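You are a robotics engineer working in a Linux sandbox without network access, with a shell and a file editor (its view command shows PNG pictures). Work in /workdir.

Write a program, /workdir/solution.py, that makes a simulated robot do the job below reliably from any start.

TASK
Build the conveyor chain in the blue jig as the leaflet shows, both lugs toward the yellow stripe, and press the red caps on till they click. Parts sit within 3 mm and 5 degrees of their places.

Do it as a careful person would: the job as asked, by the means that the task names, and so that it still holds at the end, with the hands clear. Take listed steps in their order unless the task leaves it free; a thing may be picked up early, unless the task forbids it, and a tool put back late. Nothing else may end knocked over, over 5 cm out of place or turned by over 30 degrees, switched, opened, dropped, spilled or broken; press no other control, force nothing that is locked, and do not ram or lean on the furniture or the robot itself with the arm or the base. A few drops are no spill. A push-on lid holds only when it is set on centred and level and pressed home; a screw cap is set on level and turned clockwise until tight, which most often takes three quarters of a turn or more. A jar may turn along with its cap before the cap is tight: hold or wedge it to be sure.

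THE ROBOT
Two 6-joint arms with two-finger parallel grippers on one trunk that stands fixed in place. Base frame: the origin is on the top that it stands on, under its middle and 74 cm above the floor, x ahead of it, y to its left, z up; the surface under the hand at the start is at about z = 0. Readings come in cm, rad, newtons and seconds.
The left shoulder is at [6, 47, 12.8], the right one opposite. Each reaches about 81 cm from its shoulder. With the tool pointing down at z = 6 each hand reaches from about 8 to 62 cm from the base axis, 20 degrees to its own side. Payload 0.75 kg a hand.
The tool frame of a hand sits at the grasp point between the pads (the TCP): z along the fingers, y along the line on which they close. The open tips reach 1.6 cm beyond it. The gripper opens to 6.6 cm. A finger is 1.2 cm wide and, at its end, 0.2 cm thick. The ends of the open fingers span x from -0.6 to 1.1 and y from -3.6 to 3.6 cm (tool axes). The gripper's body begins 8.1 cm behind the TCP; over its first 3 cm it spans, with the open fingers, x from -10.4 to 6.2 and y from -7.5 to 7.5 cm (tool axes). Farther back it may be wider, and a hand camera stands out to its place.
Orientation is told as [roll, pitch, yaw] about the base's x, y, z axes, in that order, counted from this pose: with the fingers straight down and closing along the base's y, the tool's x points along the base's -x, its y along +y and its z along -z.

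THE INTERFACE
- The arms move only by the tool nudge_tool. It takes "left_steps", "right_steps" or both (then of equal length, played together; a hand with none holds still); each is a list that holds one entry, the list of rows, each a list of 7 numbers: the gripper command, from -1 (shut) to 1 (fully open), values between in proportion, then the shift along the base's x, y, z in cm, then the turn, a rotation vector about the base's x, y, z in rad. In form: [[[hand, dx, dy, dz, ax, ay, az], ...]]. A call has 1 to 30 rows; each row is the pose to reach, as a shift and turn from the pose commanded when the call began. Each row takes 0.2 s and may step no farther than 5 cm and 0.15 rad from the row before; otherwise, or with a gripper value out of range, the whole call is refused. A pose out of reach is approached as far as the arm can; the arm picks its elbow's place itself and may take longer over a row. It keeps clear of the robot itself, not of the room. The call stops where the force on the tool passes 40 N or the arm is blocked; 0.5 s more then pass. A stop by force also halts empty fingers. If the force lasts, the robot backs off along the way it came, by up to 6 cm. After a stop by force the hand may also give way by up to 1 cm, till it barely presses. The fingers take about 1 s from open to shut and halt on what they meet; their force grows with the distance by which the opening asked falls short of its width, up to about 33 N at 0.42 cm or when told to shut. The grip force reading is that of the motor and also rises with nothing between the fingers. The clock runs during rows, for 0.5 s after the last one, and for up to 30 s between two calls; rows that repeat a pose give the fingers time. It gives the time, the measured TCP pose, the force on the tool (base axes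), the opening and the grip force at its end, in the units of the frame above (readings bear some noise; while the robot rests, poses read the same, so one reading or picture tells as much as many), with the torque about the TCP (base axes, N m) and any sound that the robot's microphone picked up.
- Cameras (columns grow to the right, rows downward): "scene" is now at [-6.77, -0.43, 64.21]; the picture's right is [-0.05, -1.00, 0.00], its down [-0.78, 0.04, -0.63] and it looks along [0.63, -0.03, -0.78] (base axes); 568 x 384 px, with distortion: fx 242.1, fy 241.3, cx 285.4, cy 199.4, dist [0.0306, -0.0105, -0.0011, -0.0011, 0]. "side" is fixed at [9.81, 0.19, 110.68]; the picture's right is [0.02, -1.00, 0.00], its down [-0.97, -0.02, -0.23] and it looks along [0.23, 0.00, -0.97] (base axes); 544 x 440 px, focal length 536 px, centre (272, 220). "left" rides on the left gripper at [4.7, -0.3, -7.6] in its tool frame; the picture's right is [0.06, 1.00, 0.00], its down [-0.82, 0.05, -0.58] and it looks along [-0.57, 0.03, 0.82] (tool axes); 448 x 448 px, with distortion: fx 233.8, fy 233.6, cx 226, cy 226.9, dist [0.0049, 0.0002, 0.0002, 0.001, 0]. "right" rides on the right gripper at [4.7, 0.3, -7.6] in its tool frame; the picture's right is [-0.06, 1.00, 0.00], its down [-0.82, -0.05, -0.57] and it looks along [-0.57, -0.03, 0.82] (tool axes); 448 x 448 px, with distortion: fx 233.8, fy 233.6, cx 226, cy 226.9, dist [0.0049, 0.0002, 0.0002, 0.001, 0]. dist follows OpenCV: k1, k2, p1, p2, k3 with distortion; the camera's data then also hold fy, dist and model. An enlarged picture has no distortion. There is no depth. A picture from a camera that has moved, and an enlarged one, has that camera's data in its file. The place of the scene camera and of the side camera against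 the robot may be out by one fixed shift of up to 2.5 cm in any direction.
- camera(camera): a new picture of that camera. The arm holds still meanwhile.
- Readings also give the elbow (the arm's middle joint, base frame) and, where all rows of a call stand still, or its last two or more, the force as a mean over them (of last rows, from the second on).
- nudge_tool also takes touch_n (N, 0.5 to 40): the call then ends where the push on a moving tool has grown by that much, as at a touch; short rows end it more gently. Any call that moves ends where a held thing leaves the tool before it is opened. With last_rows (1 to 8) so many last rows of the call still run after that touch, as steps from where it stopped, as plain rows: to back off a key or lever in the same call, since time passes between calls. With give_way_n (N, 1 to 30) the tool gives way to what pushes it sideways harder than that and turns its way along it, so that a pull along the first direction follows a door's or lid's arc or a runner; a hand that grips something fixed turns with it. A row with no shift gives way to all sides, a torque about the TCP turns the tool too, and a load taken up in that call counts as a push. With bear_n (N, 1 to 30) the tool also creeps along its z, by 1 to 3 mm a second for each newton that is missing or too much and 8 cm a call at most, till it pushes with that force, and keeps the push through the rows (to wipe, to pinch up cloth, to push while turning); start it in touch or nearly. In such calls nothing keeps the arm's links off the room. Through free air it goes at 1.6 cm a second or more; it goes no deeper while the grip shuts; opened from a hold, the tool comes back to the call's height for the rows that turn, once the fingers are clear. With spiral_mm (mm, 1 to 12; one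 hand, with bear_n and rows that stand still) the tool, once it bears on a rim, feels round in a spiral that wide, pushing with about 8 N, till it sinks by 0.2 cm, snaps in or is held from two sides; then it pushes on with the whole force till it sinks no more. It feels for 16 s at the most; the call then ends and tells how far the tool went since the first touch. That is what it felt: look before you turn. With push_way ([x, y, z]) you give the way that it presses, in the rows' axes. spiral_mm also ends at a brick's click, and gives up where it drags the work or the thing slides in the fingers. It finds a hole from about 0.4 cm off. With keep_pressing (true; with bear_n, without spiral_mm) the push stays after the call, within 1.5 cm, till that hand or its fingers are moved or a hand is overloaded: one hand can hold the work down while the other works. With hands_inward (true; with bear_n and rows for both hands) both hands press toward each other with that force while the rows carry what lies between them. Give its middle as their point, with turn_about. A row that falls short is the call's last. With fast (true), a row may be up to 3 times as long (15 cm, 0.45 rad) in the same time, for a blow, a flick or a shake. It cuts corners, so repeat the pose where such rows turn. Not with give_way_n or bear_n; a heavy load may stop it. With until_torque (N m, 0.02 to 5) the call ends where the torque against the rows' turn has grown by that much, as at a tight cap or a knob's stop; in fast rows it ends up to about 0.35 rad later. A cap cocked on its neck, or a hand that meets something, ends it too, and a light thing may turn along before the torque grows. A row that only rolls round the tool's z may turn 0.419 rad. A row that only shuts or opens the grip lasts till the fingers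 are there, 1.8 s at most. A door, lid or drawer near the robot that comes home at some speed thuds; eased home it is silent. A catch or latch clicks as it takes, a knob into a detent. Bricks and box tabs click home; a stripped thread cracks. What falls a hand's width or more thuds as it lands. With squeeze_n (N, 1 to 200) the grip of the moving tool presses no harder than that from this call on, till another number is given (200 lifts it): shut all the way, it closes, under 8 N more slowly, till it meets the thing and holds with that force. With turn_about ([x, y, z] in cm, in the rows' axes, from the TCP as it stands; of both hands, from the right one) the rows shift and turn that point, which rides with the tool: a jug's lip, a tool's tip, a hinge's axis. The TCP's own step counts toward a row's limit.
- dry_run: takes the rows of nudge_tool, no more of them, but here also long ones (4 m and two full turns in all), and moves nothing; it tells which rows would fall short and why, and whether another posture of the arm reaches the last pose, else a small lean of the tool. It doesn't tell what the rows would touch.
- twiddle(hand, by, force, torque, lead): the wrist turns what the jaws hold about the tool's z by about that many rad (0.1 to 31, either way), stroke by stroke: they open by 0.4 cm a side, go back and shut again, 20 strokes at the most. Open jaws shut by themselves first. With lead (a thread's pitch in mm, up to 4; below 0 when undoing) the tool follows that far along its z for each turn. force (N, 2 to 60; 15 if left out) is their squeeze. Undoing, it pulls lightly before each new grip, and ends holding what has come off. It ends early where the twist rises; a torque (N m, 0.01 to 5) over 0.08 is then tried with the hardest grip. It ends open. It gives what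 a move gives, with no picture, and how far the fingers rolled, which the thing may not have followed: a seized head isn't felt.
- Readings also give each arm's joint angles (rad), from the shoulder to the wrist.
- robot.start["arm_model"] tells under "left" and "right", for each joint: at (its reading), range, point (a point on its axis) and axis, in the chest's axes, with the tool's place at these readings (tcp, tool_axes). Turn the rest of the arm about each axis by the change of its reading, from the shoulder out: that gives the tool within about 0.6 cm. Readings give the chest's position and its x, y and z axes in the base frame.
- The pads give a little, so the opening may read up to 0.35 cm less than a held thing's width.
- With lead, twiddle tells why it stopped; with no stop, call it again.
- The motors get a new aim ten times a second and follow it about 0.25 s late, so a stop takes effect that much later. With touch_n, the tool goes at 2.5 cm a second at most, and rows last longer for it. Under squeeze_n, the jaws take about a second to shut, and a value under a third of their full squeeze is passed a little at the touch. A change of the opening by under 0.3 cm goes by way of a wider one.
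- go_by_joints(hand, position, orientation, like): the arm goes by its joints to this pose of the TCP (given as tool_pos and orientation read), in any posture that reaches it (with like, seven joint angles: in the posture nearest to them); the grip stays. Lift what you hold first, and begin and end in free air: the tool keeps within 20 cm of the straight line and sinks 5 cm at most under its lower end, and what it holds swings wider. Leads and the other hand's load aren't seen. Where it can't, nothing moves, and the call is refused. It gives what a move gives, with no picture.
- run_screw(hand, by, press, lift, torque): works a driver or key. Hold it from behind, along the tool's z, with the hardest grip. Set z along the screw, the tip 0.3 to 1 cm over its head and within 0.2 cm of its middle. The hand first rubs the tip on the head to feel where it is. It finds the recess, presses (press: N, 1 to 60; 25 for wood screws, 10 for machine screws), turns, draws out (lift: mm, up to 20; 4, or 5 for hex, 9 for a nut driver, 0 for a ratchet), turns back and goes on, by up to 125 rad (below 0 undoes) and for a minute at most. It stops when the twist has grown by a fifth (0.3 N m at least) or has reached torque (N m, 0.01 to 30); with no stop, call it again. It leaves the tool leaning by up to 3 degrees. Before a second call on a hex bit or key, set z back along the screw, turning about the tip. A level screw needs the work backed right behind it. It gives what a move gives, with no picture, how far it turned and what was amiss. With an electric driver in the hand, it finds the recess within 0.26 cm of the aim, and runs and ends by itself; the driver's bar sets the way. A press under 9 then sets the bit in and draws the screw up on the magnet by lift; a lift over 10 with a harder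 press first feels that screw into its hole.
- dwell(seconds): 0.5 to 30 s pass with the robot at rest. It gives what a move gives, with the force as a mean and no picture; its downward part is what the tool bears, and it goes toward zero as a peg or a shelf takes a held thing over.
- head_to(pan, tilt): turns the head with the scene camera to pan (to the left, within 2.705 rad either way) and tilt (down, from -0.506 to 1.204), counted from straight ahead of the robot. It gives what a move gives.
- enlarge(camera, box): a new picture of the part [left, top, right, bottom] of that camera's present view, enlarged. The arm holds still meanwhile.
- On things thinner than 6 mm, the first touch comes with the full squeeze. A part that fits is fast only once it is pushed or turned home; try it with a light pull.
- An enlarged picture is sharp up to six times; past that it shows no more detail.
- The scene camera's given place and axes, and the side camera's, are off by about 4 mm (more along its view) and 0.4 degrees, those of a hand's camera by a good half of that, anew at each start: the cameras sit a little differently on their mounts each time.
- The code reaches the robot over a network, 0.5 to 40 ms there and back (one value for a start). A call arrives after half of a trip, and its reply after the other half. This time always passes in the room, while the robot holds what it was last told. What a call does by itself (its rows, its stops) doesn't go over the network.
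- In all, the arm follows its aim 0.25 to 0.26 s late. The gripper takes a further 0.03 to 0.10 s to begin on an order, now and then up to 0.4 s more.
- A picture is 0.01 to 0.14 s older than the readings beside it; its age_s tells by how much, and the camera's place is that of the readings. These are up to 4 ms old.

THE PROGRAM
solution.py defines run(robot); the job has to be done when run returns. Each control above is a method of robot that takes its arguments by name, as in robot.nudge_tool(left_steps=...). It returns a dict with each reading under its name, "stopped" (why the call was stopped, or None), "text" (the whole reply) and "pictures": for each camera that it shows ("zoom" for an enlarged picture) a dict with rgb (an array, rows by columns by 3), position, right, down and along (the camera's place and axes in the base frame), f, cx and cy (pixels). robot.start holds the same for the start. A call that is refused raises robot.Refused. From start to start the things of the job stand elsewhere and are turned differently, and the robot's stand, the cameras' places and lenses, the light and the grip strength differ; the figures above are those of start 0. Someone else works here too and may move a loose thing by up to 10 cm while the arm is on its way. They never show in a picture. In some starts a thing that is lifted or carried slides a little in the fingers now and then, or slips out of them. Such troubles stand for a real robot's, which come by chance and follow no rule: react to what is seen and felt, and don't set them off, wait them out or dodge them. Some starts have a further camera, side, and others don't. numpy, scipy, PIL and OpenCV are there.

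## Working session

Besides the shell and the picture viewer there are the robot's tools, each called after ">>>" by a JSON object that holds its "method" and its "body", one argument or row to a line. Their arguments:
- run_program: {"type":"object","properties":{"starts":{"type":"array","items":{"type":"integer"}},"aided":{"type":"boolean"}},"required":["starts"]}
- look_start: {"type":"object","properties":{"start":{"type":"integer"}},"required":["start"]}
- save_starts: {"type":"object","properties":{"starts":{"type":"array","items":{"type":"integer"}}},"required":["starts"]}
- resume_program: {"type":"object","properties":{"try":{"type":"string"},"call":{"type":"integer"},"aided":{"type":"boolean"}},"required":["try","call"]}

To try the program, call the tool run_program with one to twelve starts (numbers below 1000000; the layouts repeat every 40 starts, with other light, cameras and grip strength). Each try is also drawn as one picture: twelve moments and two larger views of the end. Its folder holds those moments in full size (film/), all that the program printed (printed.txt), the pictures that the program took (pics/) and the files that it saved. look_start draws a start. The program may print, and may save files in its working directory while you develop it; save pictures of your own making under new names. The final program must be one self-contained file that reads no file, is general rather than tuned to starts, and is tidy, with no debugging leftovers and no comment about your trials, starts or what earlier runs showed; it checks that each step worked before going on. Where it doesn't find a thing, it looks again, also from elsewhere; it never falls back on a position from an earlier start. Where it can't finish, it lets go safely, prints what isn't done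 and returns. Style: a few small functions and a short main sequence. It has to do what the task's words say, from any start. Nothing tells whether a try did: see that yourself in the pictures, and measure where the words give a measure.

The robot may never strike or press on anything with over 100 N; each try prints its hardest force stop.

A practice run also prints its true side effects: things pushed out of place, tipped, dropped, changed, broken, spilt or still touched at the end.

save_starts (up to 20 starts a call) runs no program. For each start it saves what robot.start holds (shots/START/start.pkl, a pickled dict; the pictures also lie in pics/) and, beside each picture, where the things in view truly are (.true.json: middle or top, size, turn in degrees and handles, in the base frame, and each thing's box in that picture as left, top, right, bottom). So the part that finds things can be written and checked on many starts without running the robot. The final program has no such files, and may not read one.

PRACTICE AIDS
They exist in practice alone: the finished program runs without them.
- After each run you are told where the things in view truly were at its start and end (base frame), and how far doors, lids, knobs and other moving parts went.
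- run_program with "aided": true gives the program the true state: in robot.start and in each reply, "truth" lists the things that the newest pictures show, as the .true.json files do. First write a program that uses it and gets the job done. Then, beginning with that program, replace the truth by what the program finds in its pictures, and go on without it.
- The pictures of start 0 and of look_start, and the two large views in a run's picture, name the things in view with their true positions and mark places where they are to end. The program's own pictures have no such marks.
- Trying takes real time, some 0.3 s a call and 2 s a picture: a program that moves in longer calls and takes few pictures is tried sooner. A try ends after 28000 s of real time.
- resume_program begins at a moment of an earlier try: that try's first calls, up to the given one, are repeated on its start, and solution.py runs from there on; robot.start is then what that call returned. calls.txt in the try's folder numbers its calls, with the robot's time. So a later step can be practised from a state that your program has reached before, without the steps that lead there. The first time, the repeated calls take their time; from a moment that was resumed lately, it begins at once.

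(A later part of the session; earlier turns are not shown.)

View /workdir/view/a.png

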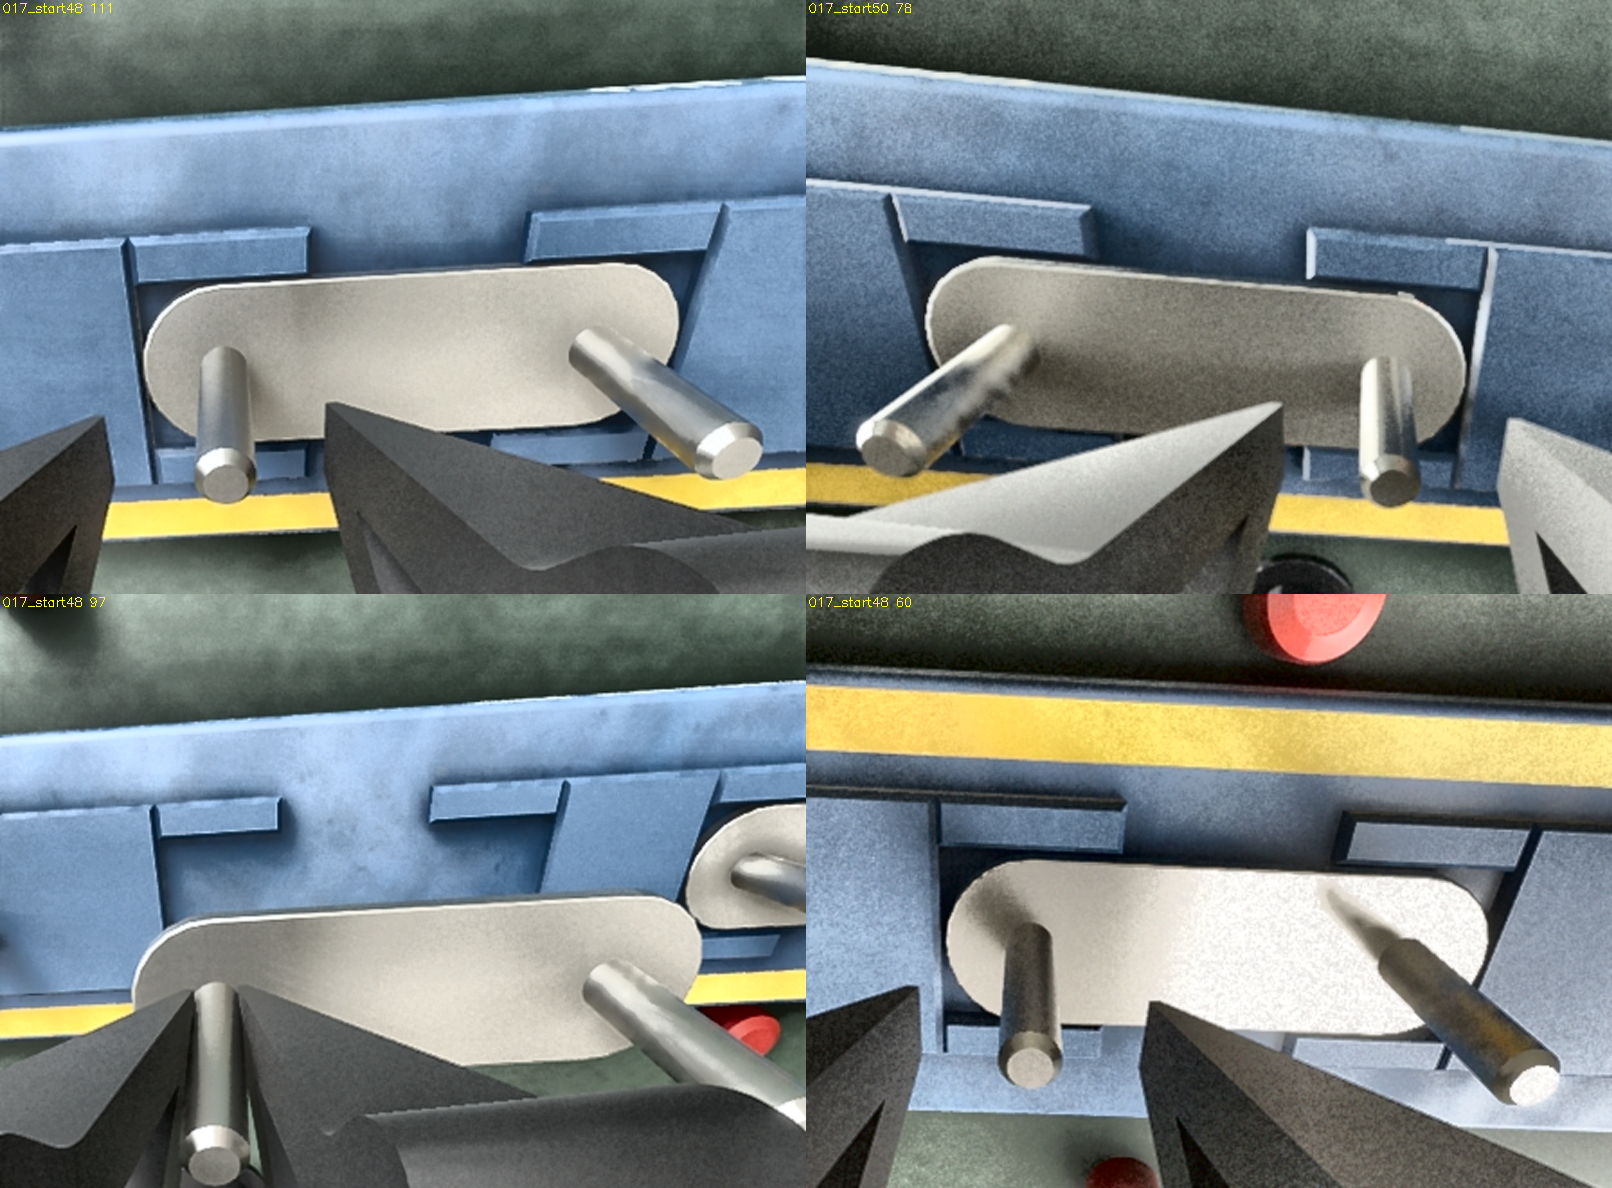

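```bash
cd /workdir && wc -l src/*.py && cat src/10_*.py src/20_*.py
```

```text
   72 src/10_geometry.py
  201 src/20_shapes.py
  162 src/30_vision.py
  141 src/40_survey.py
  203 src/50_arm.py
  141 src/60_bench.py
  151 src/65_plan.py
  335 src/70_task.py
 1406 total
"""Builds the conveyor chain in the blue jig.

The scene camera finds the jig and the parts. Each part is then picked and set down under the
hand's own camera, by fitting the known shapes to the edges in its pictures. Lengths are in cm
and angles in rad. A pose is a 4 x 4 matrix; the table top is at z = 0.
"""
from contextlib import suppress
from dataclasses import dataclass
from itertools import product

import cv2
import numpy as np
from scipy.spatial.transform import Rotation


class Trouble(Exception):
    """A step did not work."""


# ---------------------------------------------------------------- geometry

def pose(position=(0, 0, 0), rotation=np.eye(3)):
    matrix = np.eye(4)
    matrix[:3, :3], matrix[:3, 3] = rotation, position
    return matrix


def shift(x=0.0, y=0.0, z=0.0):
    return pose((x, y, z))


def turn(axis, angle):
    i, j = {"x": (1, 2), "y": (2, 0), "z": (0, 1)}[axis]
    matrix = np.eye(4)
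    matrix[i, i] = matrix[j, j] = np.cos(angle)
    matrix[j, i], matrix[i, j] = np.sin(angle), -np.sin(angle)
    return matrix


def inverse(frame):
    return pose(-frame[:3, :3].T @ frame[:3, 3], frame[:3, :3].T)


def apply(frame, points):
    return np.asarray(points) @ frame[:3, :3].T + frame[:3, 3]


def twist(vector):
    """The pose of six numbers: a shift and a rotation vector."""
    return pose(vector[:3], Rotation.from_rotvec(vector[3:]).as_matrix())


def untwist(frame):
    return np.r_[frame[:3, 3], Rotation.from_matrix(frame[:3, :3]).as_rotvec()]


def difference(goal, start):
    """The shift and the turn from start to goal, in the outer axes."""
    return np.r_[goal[:3, 3] - start[:3, 3], untwist(goal @ inverse(start))[3:]]


def heading(frame):
    return np.arctan2(frame[1, 0], frame[0, 0])


def lean(frame):
    return np.arccos(np.clip(frame[2, 2], -1, 1))


def spread(*deviations):
    """A covariance from three deviations in cm and three in degrees."""
    return np.diag(np.r_[deviations[:3], np.radians(deviations[3:])] ** 2 + 1e-10)
# ---------------------------------------------------------------- shapes

PITCH = 6.3
HALF = PITCH / 2
PLATE = 0.4
JIG_TOP = 1.5
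PIN_TOP = 6.0
SPACING = 0.2


def line(start, end):
    """Points along an edge, each with the edge's direction."""
    start, way = np.array(start, float), np.subtract(end, start)
    length = np.linalg.norm(way)
    count = max(2, round(length / SPACING))
    share = (np.arange(count)[:, None] + 0.5) / count
    return np.c_[start + share * way, np.tile(way / length, (count, 1))]


def circle(x, radius, z):
    count = 4 * max(5, round(np.pi * radius / SPACING / 2))
    angle = 2 * np.pi * (np.arange(count) + 0.5) / count
    cos, sin = np.cos(angle), np.sin(angle)
    return np.c_[x + radius * cos, radius * sin, z + 0 * cos, -sin, cos, 0 * cos]


def oval(radius, z):
    ends = circle(0, radius, z)
    ends[:, 0] += HALF * np.sign(ends[:, 0])
    return np.vstack([ends] + [line((-HALF, y, z), (HALF, y, z)) for y in (-radius, radius)])


def rectangle(x0, x1, y0, y1, z):
    return np.vstack([line((x0, y, z), (x1, y, z)) for y in (y0, y1)]
                     + [line((x, y0, z), (x, y1, z)) for x in (x0, x1)])


class Shape:
    """The edges that a thing shows and the solids by which it hides others.

    A solid is an upright rounded box: x, y, half length, half width, rounding, bottom, top and
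    the radius of the holes at its ends.
    """

    def __init__(self, edges, solids=()):
        self.edges, self.solids = np.vstack(edges), list(solids)

    def plus(self, other, place):
        """This shape together with another one that stands at a place, hardly turned."""
        edges = np.c_[apply(place, other.edges[:, :3]), other.edges[:, 3:] @ place[:3, :3].T]
        solids = [(*apply(place, (x, y, 0))[:2], *size, bottom + place[2, 3], top + place[2, 3], hole)
                  for x, y, *size, bottom, top, hole in other.solids]
        return Shape([self.edges, edges], self.solids + solids)

    def outline(self, eye):
        """The edges and the sides of the round solids, as seen from the eye."""
        edges = [self.edges]
        for (x, y, length, _, radius, bottom, top, _), side in product(self.solids, (-1, 1)):
            if not length:
                angle = np.arctan2(eye[1] - y, eye[0] - x)
                angle += side * np.arccos(radius / max(radius, np.hypot(eye[0] - x, eye[1] - y)))
                foot = x + radius * np.cos(angle), y + radius * np.sin(angle)
                edges.append(line((*foot, bottom), (*foot, top)))
        return np.vstack(edges)

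    def hides(self, points, eye, margin):
        """Which points the solids, grown by the margin, hide from the eye."""
        hidden = np.zeros(len(points), bool)
        rays = (eye - points) / np.linalg.norm(eye - points, axis=1, keepdims=True)
        for x, y, length, width, rounding, bottom, top, hole in self.solids:
            start = points - (x, y, 0)
            levels = (np.array([[bottom - margin], [top + margin]]) - points[:, 2]) / rays[:, 2]
            near, far = np.clip(np.sort(levels, axis=0), 0, 12)
            nearest = np.clip(-(start * rays)[:, :2].sum(1) / (1 + 1e-9 - rays[:, 2] ** 2), near, far)
            track = start + rays * np.vstack([nearest, near + np.outer((0, 0.1, 0.3, 0.6, 1), far - near)])[..., None]
            out = np.abs(track[..., :2]) - (length, width)
            inside = np.linalg.norm(np.maximum(out, 0), axis=2) + np.minimum(out.max(2), 0) < rounding + margin
            if hole:
                inside &= np.linalg.norm(out, axis=2) > hole + np.maximum(track[..., 2] - top + 0.1, 0) - margin
            hidden |= inside.any(0) & (far > near)
        return hidden


def post(x, radius, bottom, top, hole=0.0):
    return x, 0, 0, 0, radius, bottom, top, hole


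def slab(x, y, length, width, top):
    return x, y, length, width, 0, 0, top, 0


def link_shape(rings, posts=(), hole=0.0):
    """A chain plate with the given rings (radius, z) and posts (radius, bottom, top) at both of its ends."""
    ends = (-HALF, HALF)
    return Shape([oval(1.385, PLATE - 0.015), oval(1.4, 0.05)] + [circle(x, *ring) for x in ends for ring in rings],
                 [(0, 0, HALF, 0, 1.385, 0.07, PLATE - 0.015, hole)] + [post(x, *size) for x in ends for size in posts])


def lug_plate_shape():
    plate = link_shape([(0.53, PLATE), (0.43, 0.3), (0.43, 0.1)], hole=0.43)
    edges = [plate.edges[(abs(plate.edges[:, 0]) > 1.5) | (plate.edges[:, 1] < 0)],
             rectangle(-1.5, 1.5, 2.02, 2.4, 2.7), line((-1.5, 2.4, 0), (1.5, 2.4, 0))]
    for x in (-1.5, 1.5):
        edges += [line((x, 2.02, PLATE), (x, 2.02, 2.7)), line((x, 2.4, 0), (x, 2.4, 2.7)),
                  line((x, 1.4, PLATE), (x, 2.02, PLATE))]
    return Shape(edges, plate.solids + [slab(0, 2.21, 1.5, 0.19, 2.7), slab(0, 1.7, 1.5, 0.4, PLATE)])


def jig_shape():
    rim, pads = JIG_TOP - 0.02, JIG_TOP + PLATE
    edges = [line((-20.45, -3.63, rim), (20.45, -3.63, rim)), rectangle(-18.04, 18.04, 2.75, 3.55, JIG_TOP),
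             rectangle(-1.63, 1.63, -2.15, 2.15, pads)]
    solids = [slab(0, 0, 20.45, 3.63, rim), slab(0, 0, 1.63, 2.15, pads)]
    for end in (-1, 1):
        x = end * 2.5 * PITCH
        edges += [line((end * 20.45, -3.63, rim), (end * 20.45, 3.63, rim)), circle(end * 19.3, 0.75, JIG_TOP + 0.12),
                  rectangle(end * 10.97, end * 17.95, -2.15, 2.15, pads), circle(x, 0.28, 4.2), circle(x, 0.4, 4.0)]
        solids += [post(x, 0.4, pads, 4.0), slab(end * 14.46, 0, 3.49, 2.15, pads)]
        for side, (near, far) in product((-1, 1), ((1.7, 4.55), (8.05, 10.9))):
            edges.append(rectangle(end * near, end * far, side * 1.52, side * 2.15, pads))
            solids.append(slab(end * (near + far) / 2, side * 1.835, (far - near) / 2, 0.315, pads))
    return Shape(edges, solids)


def finger_shape(opening):
    """The outline of the two fingertips in the hand's frame."""
    edges = []
    for side in (-1, 1):
        y = side * opening / 2
        edges += [line((-0.52, y, 0), (0.52, y, 0)), line((-0.52, y, 0), (-0.92, y, 3.6)),
                  line((0.52, y + side * 0.15, 0), (1.22, y + side * 0.84, 2.6))]
    return Shape(edges)


JIG = jig_shape()
PIN_SHAPE = link_shape([(0.28, 4.5), (0.4, 4.3)], [(0.4, PLATE, 4.3)])
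BUSH_SHAPE = link_shape([(0.78, 2.3), (0.68, 2.6), (0.43, 2.65), (0.43, 0)], [(0.78, PLATE, 2.3), (0.68, 2.3, 2.6)])
INNER_SHAPE = link_shape([(0.83, PLATE), (0.73, 0.3), (0.73, 0.1)], hole=0.73)
LUG_SHAPE = lug_plate_shape()
ROLLER_SHAPE = Shape([circle(0, *ring) for ring in ((1.7, 0.1), (1.7, 1.78), (1.6, 1.88), (0.94, 1.88), (0.84, 1.78), (0.84, 0.1))],
                     [post(0, 1.7, 0.1, 1.78, 0.84)])
CAP_SHAPE = Shape([circle(0, *ring) for ring in ((0.42, 0), (0.816, 0.03), (0.816, 1.245), (0.51, 1.45))], [post(0, 0.816, 0, 1.245)])
LEAFLET = Shape([line((-20.9, 0, 0), (20.9, 0, 0))] + [line((x, 0, 0), (x, 12, 20.8)) for x in (-20.9, 20.9)])

SIDEWAYS = (-100, -90, -70, -50, 50, 70, 90, 100)
UPRIGHT = (-25, -12, 0, 10, 20, 28, 35)
STEEP = tuple(side * tilt for side in (-1, 1) for tilt in range(45, 181, 12))


@dataclass
class Handle:
    """A way to hold a part. Its angles are in degrees."""
    middle: tuple           # the point of the part between the fingers
    width: float
    bottom: float           # the height to which the fingertips reach down
    angles: tuple = (90,)   # the hand's turns about it from which its camera sees the part
    tilts: tuple = UPRIGHT  # the hand's tilts against the part; above 0 they bring the camera over it

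    @property
    def opening(self):
        return max(self.width + 1.2, 3.0)


@dataclass(eq=False)
class Kind:
    name: str
    shape: Shape
    radius: float
    turns: int          # in how many turns about the upright it looks the same
    seats: tuple        # its places along the jig, in pitches
    level: float        # the height of its underside there
    depth: float        # how far it slides down there, from the top of what guides it
    face: float         # the height of its flat top face
    tint: tuple         # that face against the table: log ratios of red, of blue and of brightness
    handles: tuple      # the first is for building it in, the others for when it has fallen over
    rolls: tuple = ()   # its turns about x, in degrees, in which it can lie fallen over
    stock: float = 0.0  # the height at which it is supplied


PIN_LINK = Kind("pin link", PIN_SHAPE, 4.55, 2, (-1, 1), JIG_TOP, 0.4, PLATE, (0.17, 0.04, 0.2),
                (Handle((-HALF, 0, 2.2), 0.8, 0.8, SIDEWAYS), Handle((-HALF, 0, 2.2), 0.8, 0.8, (-90, 90), STEEP)), (104,))
BUSH_LINK = Kind("bush link", BUSH_SHAPE, 4.55, 2, (2, -2, 0), JIG_TOP + 0.4, 4.1, PLATE, (0.15, 0.13, -0.7),
                 (Handle((-HALF, 0, 1.4), 1.6, 0.6, SIDEWAYS), Handle((-HALF, 0, 1.6), 1.6, 0.6, (-90, 90), STEEP),
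                  Handle((0, 0, 0.6), 2.8, 0, (0, 180), (180,))), (108, 180))
ROLLER = Kind("roller", ROLLER_SHAPE, 1.7, 24, (-2.5, -1.5, -0.5, 0.5, 1.5, 2.5), JIG_TOP + 0.8, 2.3, 1.8, (0.15, 0.04, 0.8),
              (Handle((0, 0, 0.9), 3.4, 0.2), Handle((0, 0, 0.9), 3.4, -0.1, tilts=STEEP)), (90,))
INNER_PLATE = Kind("inner plate", INNER_SHAPE, 4.55, 2, (2, 0, -2), JIG_TOP + 2.7, 0.4, PLATE, (0.14, 0.12, -0.45),
                   (Handle((0, 0, 0.2), 2.8, -0.7, (0,)),), stock=1.4)
LUG_PLATE = Kind("lug plate", LUG_SHAPE, 4.55, 1, (-1, 1), JIG_TOP + 3.1, 1.4, PLATE, (0.32, -0.6, 0.1),
                 (Handle((0, 2.2, 1.5), 0.4, 0.65, (0, 180)), Handle((0, 2.2, 1.3), 3.0, 0.4, (-90, 90), STEEP)), (-90, 146))
CAP = Kind("cap", CAP_SHAPE, 0.8, 24, (-1.5, -0.5, 0.5, 1.5), JIG_TOP + 3.8, 0.7, 1.245, (1.2, 0.1, -0.5),
           (Handle((0, 0, 0.7), 1.6, 0.2), Handle((0, 0, 0.7), 1.6, -0.2, tilts=STEEP)), (90, 180))
KINDS = PIN_LINK, BUSH_LINK, ROLLER, INNER_PLATE, LUG_PLATE, CAP
ROUND = ROLLER, CAP


@dataclass(eq=False)
class Part:
    kind: Kind
    pose: np.ndarray
    flat: bool = True  # whether it is known to lie level on the table or on the rack
```

```bash
cd /workdir && cat src/30_*.py src/40_*.py
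```

```text
# ---------------------------------------------------------------- fitting shapes to pictures

SURE = 0.5  # the share of its edges that a picture must show of a thing


class View:
    """A picture without distortion and the pose of the camera that took it."""

    def __init__(self, rgb, focal, centre, camera):
        self.rgb, self.focal, self.centre, self.camera = rgb, focal, np.asarray(centre), camera
        self.tone = np.log(cv2.GaussianBlur(rgb.astype(np.float32), (0, 0), 0.8) + 50)
        self.clear = np.pad(np.ones(np.subtract(rgb.shape[:2], 8), np.uint8), 4)
        self.fields = {}

    def pixels(self, points):
        seen = apply(inverse(self.camera), points)
        return self.focal * seen[..., :2] / np.maximum(seen[..., 2:], 0.01) + self.centre

    def shows(self, points):
        return sample(self.clear, self.pixels(points)[None])[0] > 0

    def mask(self, points):
        """Leaves out the part of the picture that the points span."""
        cv2.fillConvexPoly(self.clear, cv2.convexHull(np.round(self.pixels(points)).astype(np.int32)), 0)

    def field(self, step):
        """The edges' directions in the picture shrunk by step."""
        if step not in self.fields:
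            small = cv2.resize(self.tone, None, fx=1 / step, fy=1 / step, interpolation=cv2.INTER_AREA)
            self.fields[step] = directions(small, 0.004 * step)
        return self.fields[step]

    def crossings(self, pixels, normals, reach):
        """The offsets and the strengths (0 to 1) of the edges along each normal."""
        steps = np.arange(-reach - 2.0, reach + 3)
        track = pixels[:, None] + steps[:, None] * normals[:, None]
        along = (normals[:, ::-1] * (1, -1))[:, None]
        profile = sum(sample(self.tone, track + k * along, cv2.BORDER_REPLICATE) for k in (-2, 0, 2)) / 3
        slope = np.linalg.norm(profile[:, 2:] - profile[:, :-2], axis=2)
        before, here, after = slope[:, :-2], slope[:, 1:-1], slope[:, 2:]
        peak = (here > before) & (here >= after)
        fine = 0.5 * (before - after) / np.minimum(before - 2 * here + after, -1e-9)
        return steps[2:-2] + np.where(peak, fine, 0), peak * here ** 3 / (here ** 3 + 0.05 ** 3)


def sample(image, pixels, border=cv2.BORDER_CONSTANT):
    return cv2.remap(image, pixels.astype(np.float32), None, cv2.INTER_LINEAR, borderMode=border)


def directions(tone, faint):
    """The direction of the edge at each pixel as a doubled angle; it fades where the edge is faint."""
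    smooth = cv2.GaussianBlur(tone, (0, 0), 0.6)
    dx, dy = cv2.Sobel(smooth, -1, 1, 0) / 4, cv2.Sobel(smooth, -1, 0, 1) / 4
    xx, yy, xy = (dx * dx).sum(2), (dy * dy).sum(2), (dx * dy).sum(2)
    return np.dstack([xx - yy, 2 * xy]) / (xx + yy + faint)[..., None]


def doubled(normals):
    return np.c_[normals[:, 0] ** 2 - normals[:, 1] ** 2, 2 * normals.prod(1)].astype(np.float32)


def lens_of(picture):
    matrix = [[picture["f"], 0, picture["cx"] - 0.5], [0, picture.get("fy", picture["f"]), picture["cy"] - 0.5], [0, 0, 1]]
    return np.array(matrix), np.array(picture.get("dist", np.zeros(5)), float)


def camera_of(picture):
    axes = np.c_[picture["right"], picture["down"], picture["along"]]
    return pose(picture["position"], Rotation.from_matrix(axes).as_matrix())


@dataclass
class Fit:
    pose: np.ndarray
    support: float
    offset: np.ndarray
    covariance: np.ndarray


class Fitter:
    """Seeks a shape near a guess; the covariance tells how the guess may be off about the pivot."""

    def __init__(self, view, shape, guess, covariance, pivot=None, hidden=None):
        self.view, self.shape, self.hidden = view, shape, hidden
        self.pivot = guess if pivot is None else pivot
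        self.from_pivot = inverse(self.pivot) @ guess
        self.covariance, self.prior = covariance, np.linalg.inv(covariance)

    def pose(self, offset):
        return self.pivot @ twist(offset) @ self.from_pivot

    def visible(self, offset):
        place = self.pose(offset)
        eye = (inverse(place) @ self.view.camera)[:3, 3]
        edges = self.shape.outline(eye)
        edges = edges[self.view.shows(apply(place, edges[:, :3]))]
        edges = edges[~self.shape.hides(edges[:, :3], eye, -0.03)]
        if self.hidden and len(edges):
            edges = edges[~self.hidden(apply(place, edges[:, :3]))]
        return edges

    def project(self, edges, offset):
        """The edges' pixels and normals, and how the pixels change with the offset."""
        place = self.pose(offset)
        pixels = self.view.pixels(apply(place, edges[:, :3]))
        way = self.view.pixels(apply(place, edges[:, :3] + 0.01 * edges[:, 3:])) - pixels
        normals = way[:, ::-1] * (1, -1) / (np.linalg.norm(way, axis=1, keepdims=True) + 1e-9)
        moved = [self.view.pixels(apply(self.pose(offset + step), edges[:, :3])) for step in 1e-4 * np.eye(6)]
        return pixels, normals, (np.array(moved) - pixels) / 1e-4

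    def penalty(self, offsets):
        return 0.003 * ((offsets @ self.prior) * offsets).sum(-1)

    def search(self, edges):
        """A few distinct offsets that suit the picture, from a swarm that goes from coarse to fine."""
        random = np.random.default_rng(0)
        edges = edges[random.permutation(len(edges))[:300]]
        pixels, normals, change = self.project(edges, np.zeros(6))
        across = (change * normals).sum(2)
        metric = across @ across.T / len(edges)
        reach = np.sqrt(np.trace(metric @ self.covariance))
        best, scatter = np.zeros((1, 6)), 1.7 * self.covariance
        for step in [step for step in (12, 8, 5, 3) if step < reach / 2] + [2, 1.3]:
            swarm = best[random.integers(len(best), size=2500)]
            swarm = np.vstack([best, swarm + random.standard_normal(swarm.shape) @ np.linalg.cholesky(scatter).T])
            places = (pixels + 0.5 + np.tensordot(swarm, change, 1)) / step - 0.5
            score = np.tensordot(sample(self.view.field(step), places), doubled(normals), 2) / len(edges)
            ranked, best = swarm[np.argsort(self.penalty(swarm) - score)[:600]], []
            while len(ranked) and len(best) < 12:
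                best.append(ranked[0])
                apart = ranked - ranked[0]
                ranked = ranked[((apart @ metric) * apart).sum(1) > step ** 2]
            best, scatter = np.array(best), np.linalg.inv(self.prior + metric / (0.6 * step) ** 2)
        return best[:3]

    def refine(self, offset):
        """Draws the shape's edges onto the picture's nearest ones."""
        edges = self.visible(offset)
        if len(edges) < 20:
            return Fit(self.pose(offset), 0.0, offset, self.covariance)
        for blur in (2.5, 1.6, 1.1):
            pixels, normals, change = self.project(edges, offset)
            across, start = (change * normals).sum(2).T, offset
            places, strengths = self.view.crossings(pixels, normals, int(3 * blur) + 1)
            for _ in range(8):
                misses = places - (across @ (offset - start))[:, None]
                pulls = strengths * np.exp(-misses ** 2 / (2 * blur ** 2))
                total = pulls.sum(1)
                miss = (pulls * misses).sum(1) / (total + 1e-9)
                weight = total / (total + 0.3) * min(1, 150 / len(edges)) / blur ** 2
                information = (across.T * weight) @ across + self.prior
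                offset = offset + np.linalg.solve(information, across.T @ (weight * miss) - self.prior @ offset)
        return Fit(self.pose(offset), pulls.max(1).mean(), offset, np.linalg.inv(information))

    def solve(self):
        edges = self.visible(np.zeros(6))
        fits = [self.refine(offset) for offset in (self.search(edges) if len(edges) >= 20 else [np.zeros(6)])]
        return max(fits, key=lambda found: found.support - self.penalty(found.offset))


def fit(view, shape, guess, covariance, pivot=None, hidden=None):
    return Fitter(view, shape, guess, covariance, pivot, hidden).solve()
# ---------------------------------------------------------------- finding things on the table

CELL = 0.25
GRID = np.dstack(np.meshgrid(np.arange(-10, 78, CELL), np.arange(-66, 62, CELL), indexing="ij"))


def panorama(robot, pan=0.0):
    """A sharp view of the table, pieced together from enlarged pictures of the scene camera."""
    robot.head_to(pan=pan, tilt=1.1)
    whole = robot.camera(camera="scene")["pictures"]["scene"]
    focal, size = 960, (1640, 1060)
    sharp = np.array([[focal, 0, size[0] / 2], [0, focal, size[1] / 2], [0, 0, 1]])
    rough = sample(whole["rgb"], cv2.initUndistortRectifyMap(*lens_of(whole), None, sharp, size, cv2.CV_32FC2)[0])
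    rgb = rough.copy()
    for y, x in product((-0.34, 0, 0.34), (-0.55, 0, 0.55)):
        rays = np.array([[x - 0.29, y - 0.19, 1], [x + 0.29, y + 0.19, 1]])
        corners = cv2.projectPoints(rays, np.zeros(3), np.zeros(3), *lens_of(whole))[0]
        box = np.clip(corners, 0, whole["rgb"].shape[1::-1]).astype(int).ravel().tolist()
        tile = robot.enlarge(camera="scene", box=box)["pictures"]["zoom"]
        onto = (sharp @ np.linalg.inv(lens_of(tile)[0]))[:2]
        under = cv2.warpAffine(rough, onto, tile["rgb"].shape[1::-1], flags=cv2.WARP_INVERSE_MAP)
        matched = np.clip(tile["rgb"] * (under.mean((0, 1)) / tile["rgb"].mean((0, 1))), 0, 255)
        cv2.warpAffine(matched.astype(np.uint8), onto, size, rgb, borderMode=cv2.BORDER_TRANSPARENT)
    return View(rgb, focal, sharp[:2, 2], camera_of(whole))


def from_above(view, z):
    """The view laid out over the table's grid, true for things at the height z."""
    return sample(cv2.GaussianBlur(view.rgb, (0, 0), 1), view.pixels(np.insert(GRID, 2, z, axis=2)))


def contrast(rgb):
    """The log ratios of each cell's colours against its surroundings."""
    return np.log((rgb + 8.0) / (cv2.medianBlur(rgb, 61) + 8.0))


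def peaks(scores, least, span):
    """The cells whose scores top all others in a square around them, the best first."""
    cells = np.argwhere((scores > least) & (scores == cv2.dilate(scores, np.ones((span, span)))))
    return sorted(map(tuple, cells), key=lambda cell: -scores[cell])


def find_jig(view):
    """The jig's pose, with y toward the yellow stripe."""
    red, green, blue = from_above(view, JIG_TOP).astype(float).transpose(2, 0, 1)
    mask = (blue > 1.25 * red + 5) & (blue > 1.12 * green)
    _, labels, stats, _ = cv2.connectedComponentsWithStats(mask.astype(np.uint8))
    for label in 1 + np.argsort(-stats[1:, cv2.CC_STAT_AREA])[:2]:
        cells = GRID[labels == label]
        along = np.linalg.svd(cells - cells.mean(0), full_matrices=False)[2][0]
        guess = shift(*cells.mean(0)) @ turn("z", np.arctan2(along[1], along[0]))
        yellow = (GRID[np.minimum(red, green) > 1.3 * blue] - guess[:2, 3]) @ guess[:2, :2]
        if yellow[(abs(yellow) < (18, 4.2)).all(1), 1].sum() < 0:
            guess = guess @ turn("z", np.pi)
        rough = fit(view, JIG, guess, spread(1, 1.2, 1.8, 0.2, 0.2, 2))
        found = fit(view, JIG, rough.pose, spread(0.2, 0.2, 0.3, 0.05, 0.05, 0.3))
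        if found.support > 0.55:
            return found.pose
    return None


def find_leaflet(view, jig):
    """The pose of the foot of the leaflet, which leans behind the jig."""
    behind = shift(jig[0, 3] + 18, jig[1, 3]) @ turn("z", -np.pi / 2)
    return fit(view, LEAFLET, behind, spread(3, 1, 0.1, 0.5, 0, 3)).pose


def likely_parts(view, kind):
    """Scored guesses where the view has the outline and the tint of a kind's top face."""
    rgb = from_above(view, kind.stock + kind.face)
    field = directions(np.log(rgb.astype(np.float32) + 50), 0.006)
    red, green, blue = contrast(rgb).transpose(2, 0, 1)
    slack = np.add((0.04, 0.12, 0.12), 0.3 * np.abs(kind.tint))
    tinted = np.exp(-0.5 * (((np.dstack([red - green, blue - green, green]) - kind.tint) / slack) ** 2).sum(2))
    outline = kind.shape.edges[abs(kind.shape.edges[:, 2] - kind.face) < 0.03]
    angles = [0.0] if kind in ROUND else np.arange(0, np.pi, np.pi / 24)
    scores = []
    for angle in angles:
        cells = np.round(apply(turn("z", angle), outline[:, :3])[:, :2] / CELL).astype(np.int32) + 20
        kernel, face = np.zeros((41, 41, 2), np.float32), np.zeros((41, 41), np.float32)
        np.add.at(kernel, tuple(cells.T), doubled(apply(turn("z", angle), outline[:, 3:])[:, :2] * (1, -1)))
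        cv2.fillConvexPoly(face, cv2.convexHull(cells[:, ::-1].copy()), 1)
        edged = sum(cv2.filter2D(field[..., k], -1, kernel[..., k]) for k in (0, 1)) / len(outline)
        scores.append(edged * ((0.1 if kind is CAP else 0.4) + cv2.filter2D(tinted, -1, face / face.sum())))
    best, turned = np.max(scores, axis=0), np.argmax(scores, axis=0)
    return [(best[cell], Part(kind, shift(*GRID[cell], kind.stock) @ turn("z", angles[turned[cell]]))) for cell in peaks(best, 0.1, 11)]


def spine(part):
    """Points along the middle line of a part's top face."""
    return apply(part.pose, [(x * (part.kind not in ROUND), 0, part.kind.face) for x in np.linspace(-HALF, HALF, 7)])


def apart(one, other):
    return np.linalg.norm(spine(one)[:, None, :2] - spine(other)[:, :2], axis=2).min()


def find_parts(view, wanted, known, hidden):
    """The parts of the wanted kinds in a view, leaving out the known ones and what is hidden."""
    wanted, found = list(wanted), []
    guesses = sorted((guess for kind in KINDS for guess in likely_parts(view, kind)), key=lambda guess: -guess[0])
    guesses = [(score, part) for score, part in guesses[:300] if (view.shows(spine(part)) & ~hidden(spine(part))).mean() > 0.5
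               and all(apart(part, other) > 1.5 for other in known)]
    while guesses and wanted:
        top, first = guesses[0]
        rivals = []
        for score, part in guesses:
            if score > 0.5 * top and np.linalg.norm((part.pose - first.pose)[:2, 3]) < 2.5:
                leeway = spread(0.3, 0.3, 0, 0, 0, 0 if part.kind in ROUND else 4)
                for flip in (0, np.pi) if part.kind is LUG_PLATE else (0,):
                    rivals.append((score, part.kind, fit(view, part.kind.shape, part.pose @ turn("z", flip), leeway, hidden=hidden)))
        score, kind, best = max(rivals, key=lambda rival: rival[2].support + 0.2 * rival[0])
        del guesses[0]
        if best.support > 0.52:
            guesses = [guess for guess in guesses if apart(guess[1], Part(kind, best.pose)) > 2]
            if kind in wanted:
                wanted.remove(kind)
                found.append(Part(kind, best.pose))
    return found


def find_changes(first, latest, known):
    """The spots where the latest view shows something that the first did not, other than the known parts."""
    before, now = (contrast(from_above(view, 1)) for view in (first, latest))
    for part in known:
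        latest.mask(apply(part.pose, part.kind.shape.edges[:, :3]))
    open_ground = cv2.erode(sample(latest.clear, latest.pixels(np.insert(GRID, 2, 1, axis=2))), np.ones((5, 5)))
    news = np.clip(np.linalg.norm([now, now - before], axis=3).min(0), 0, 0.5) * open_ground
    return [GRID[cell] for cell in peaks(cv2.GaussianBlur(news, (0, 0), 7), 0.08, 33)]


def find_lying(view, kind, places, hidden, taken):
    """The best fit of a part that lies in any way near one of the places, but not where the room is taken."""
    def best(guesses, leeway):
        fits = [fit(view, kind.shape, guess, leeway, pose(guess[:3, 3]), hidden) for guess in guesses]
        return sorted((found for found in fits if taken(apply(found.pose, kind.shape.edges[:, :3])).mean() < 0.6),
                      key=lambda found: -found.support)

    ways = [turn("z", angle) @ lying(kind, roll) for angle, roll in product(np.arange(12) * np.pi / 6, np.radians((0, *kind.rolls)))]
    rough = best([place @ way for place, way in product(places, ways)], spread(1.2, 1.2, 0.4, 6, 6, 10))
    return best([found.pose for found in rough[:8]], spread(0.3, 0.3, 0.3, 4, 4, 4))[:1]
```

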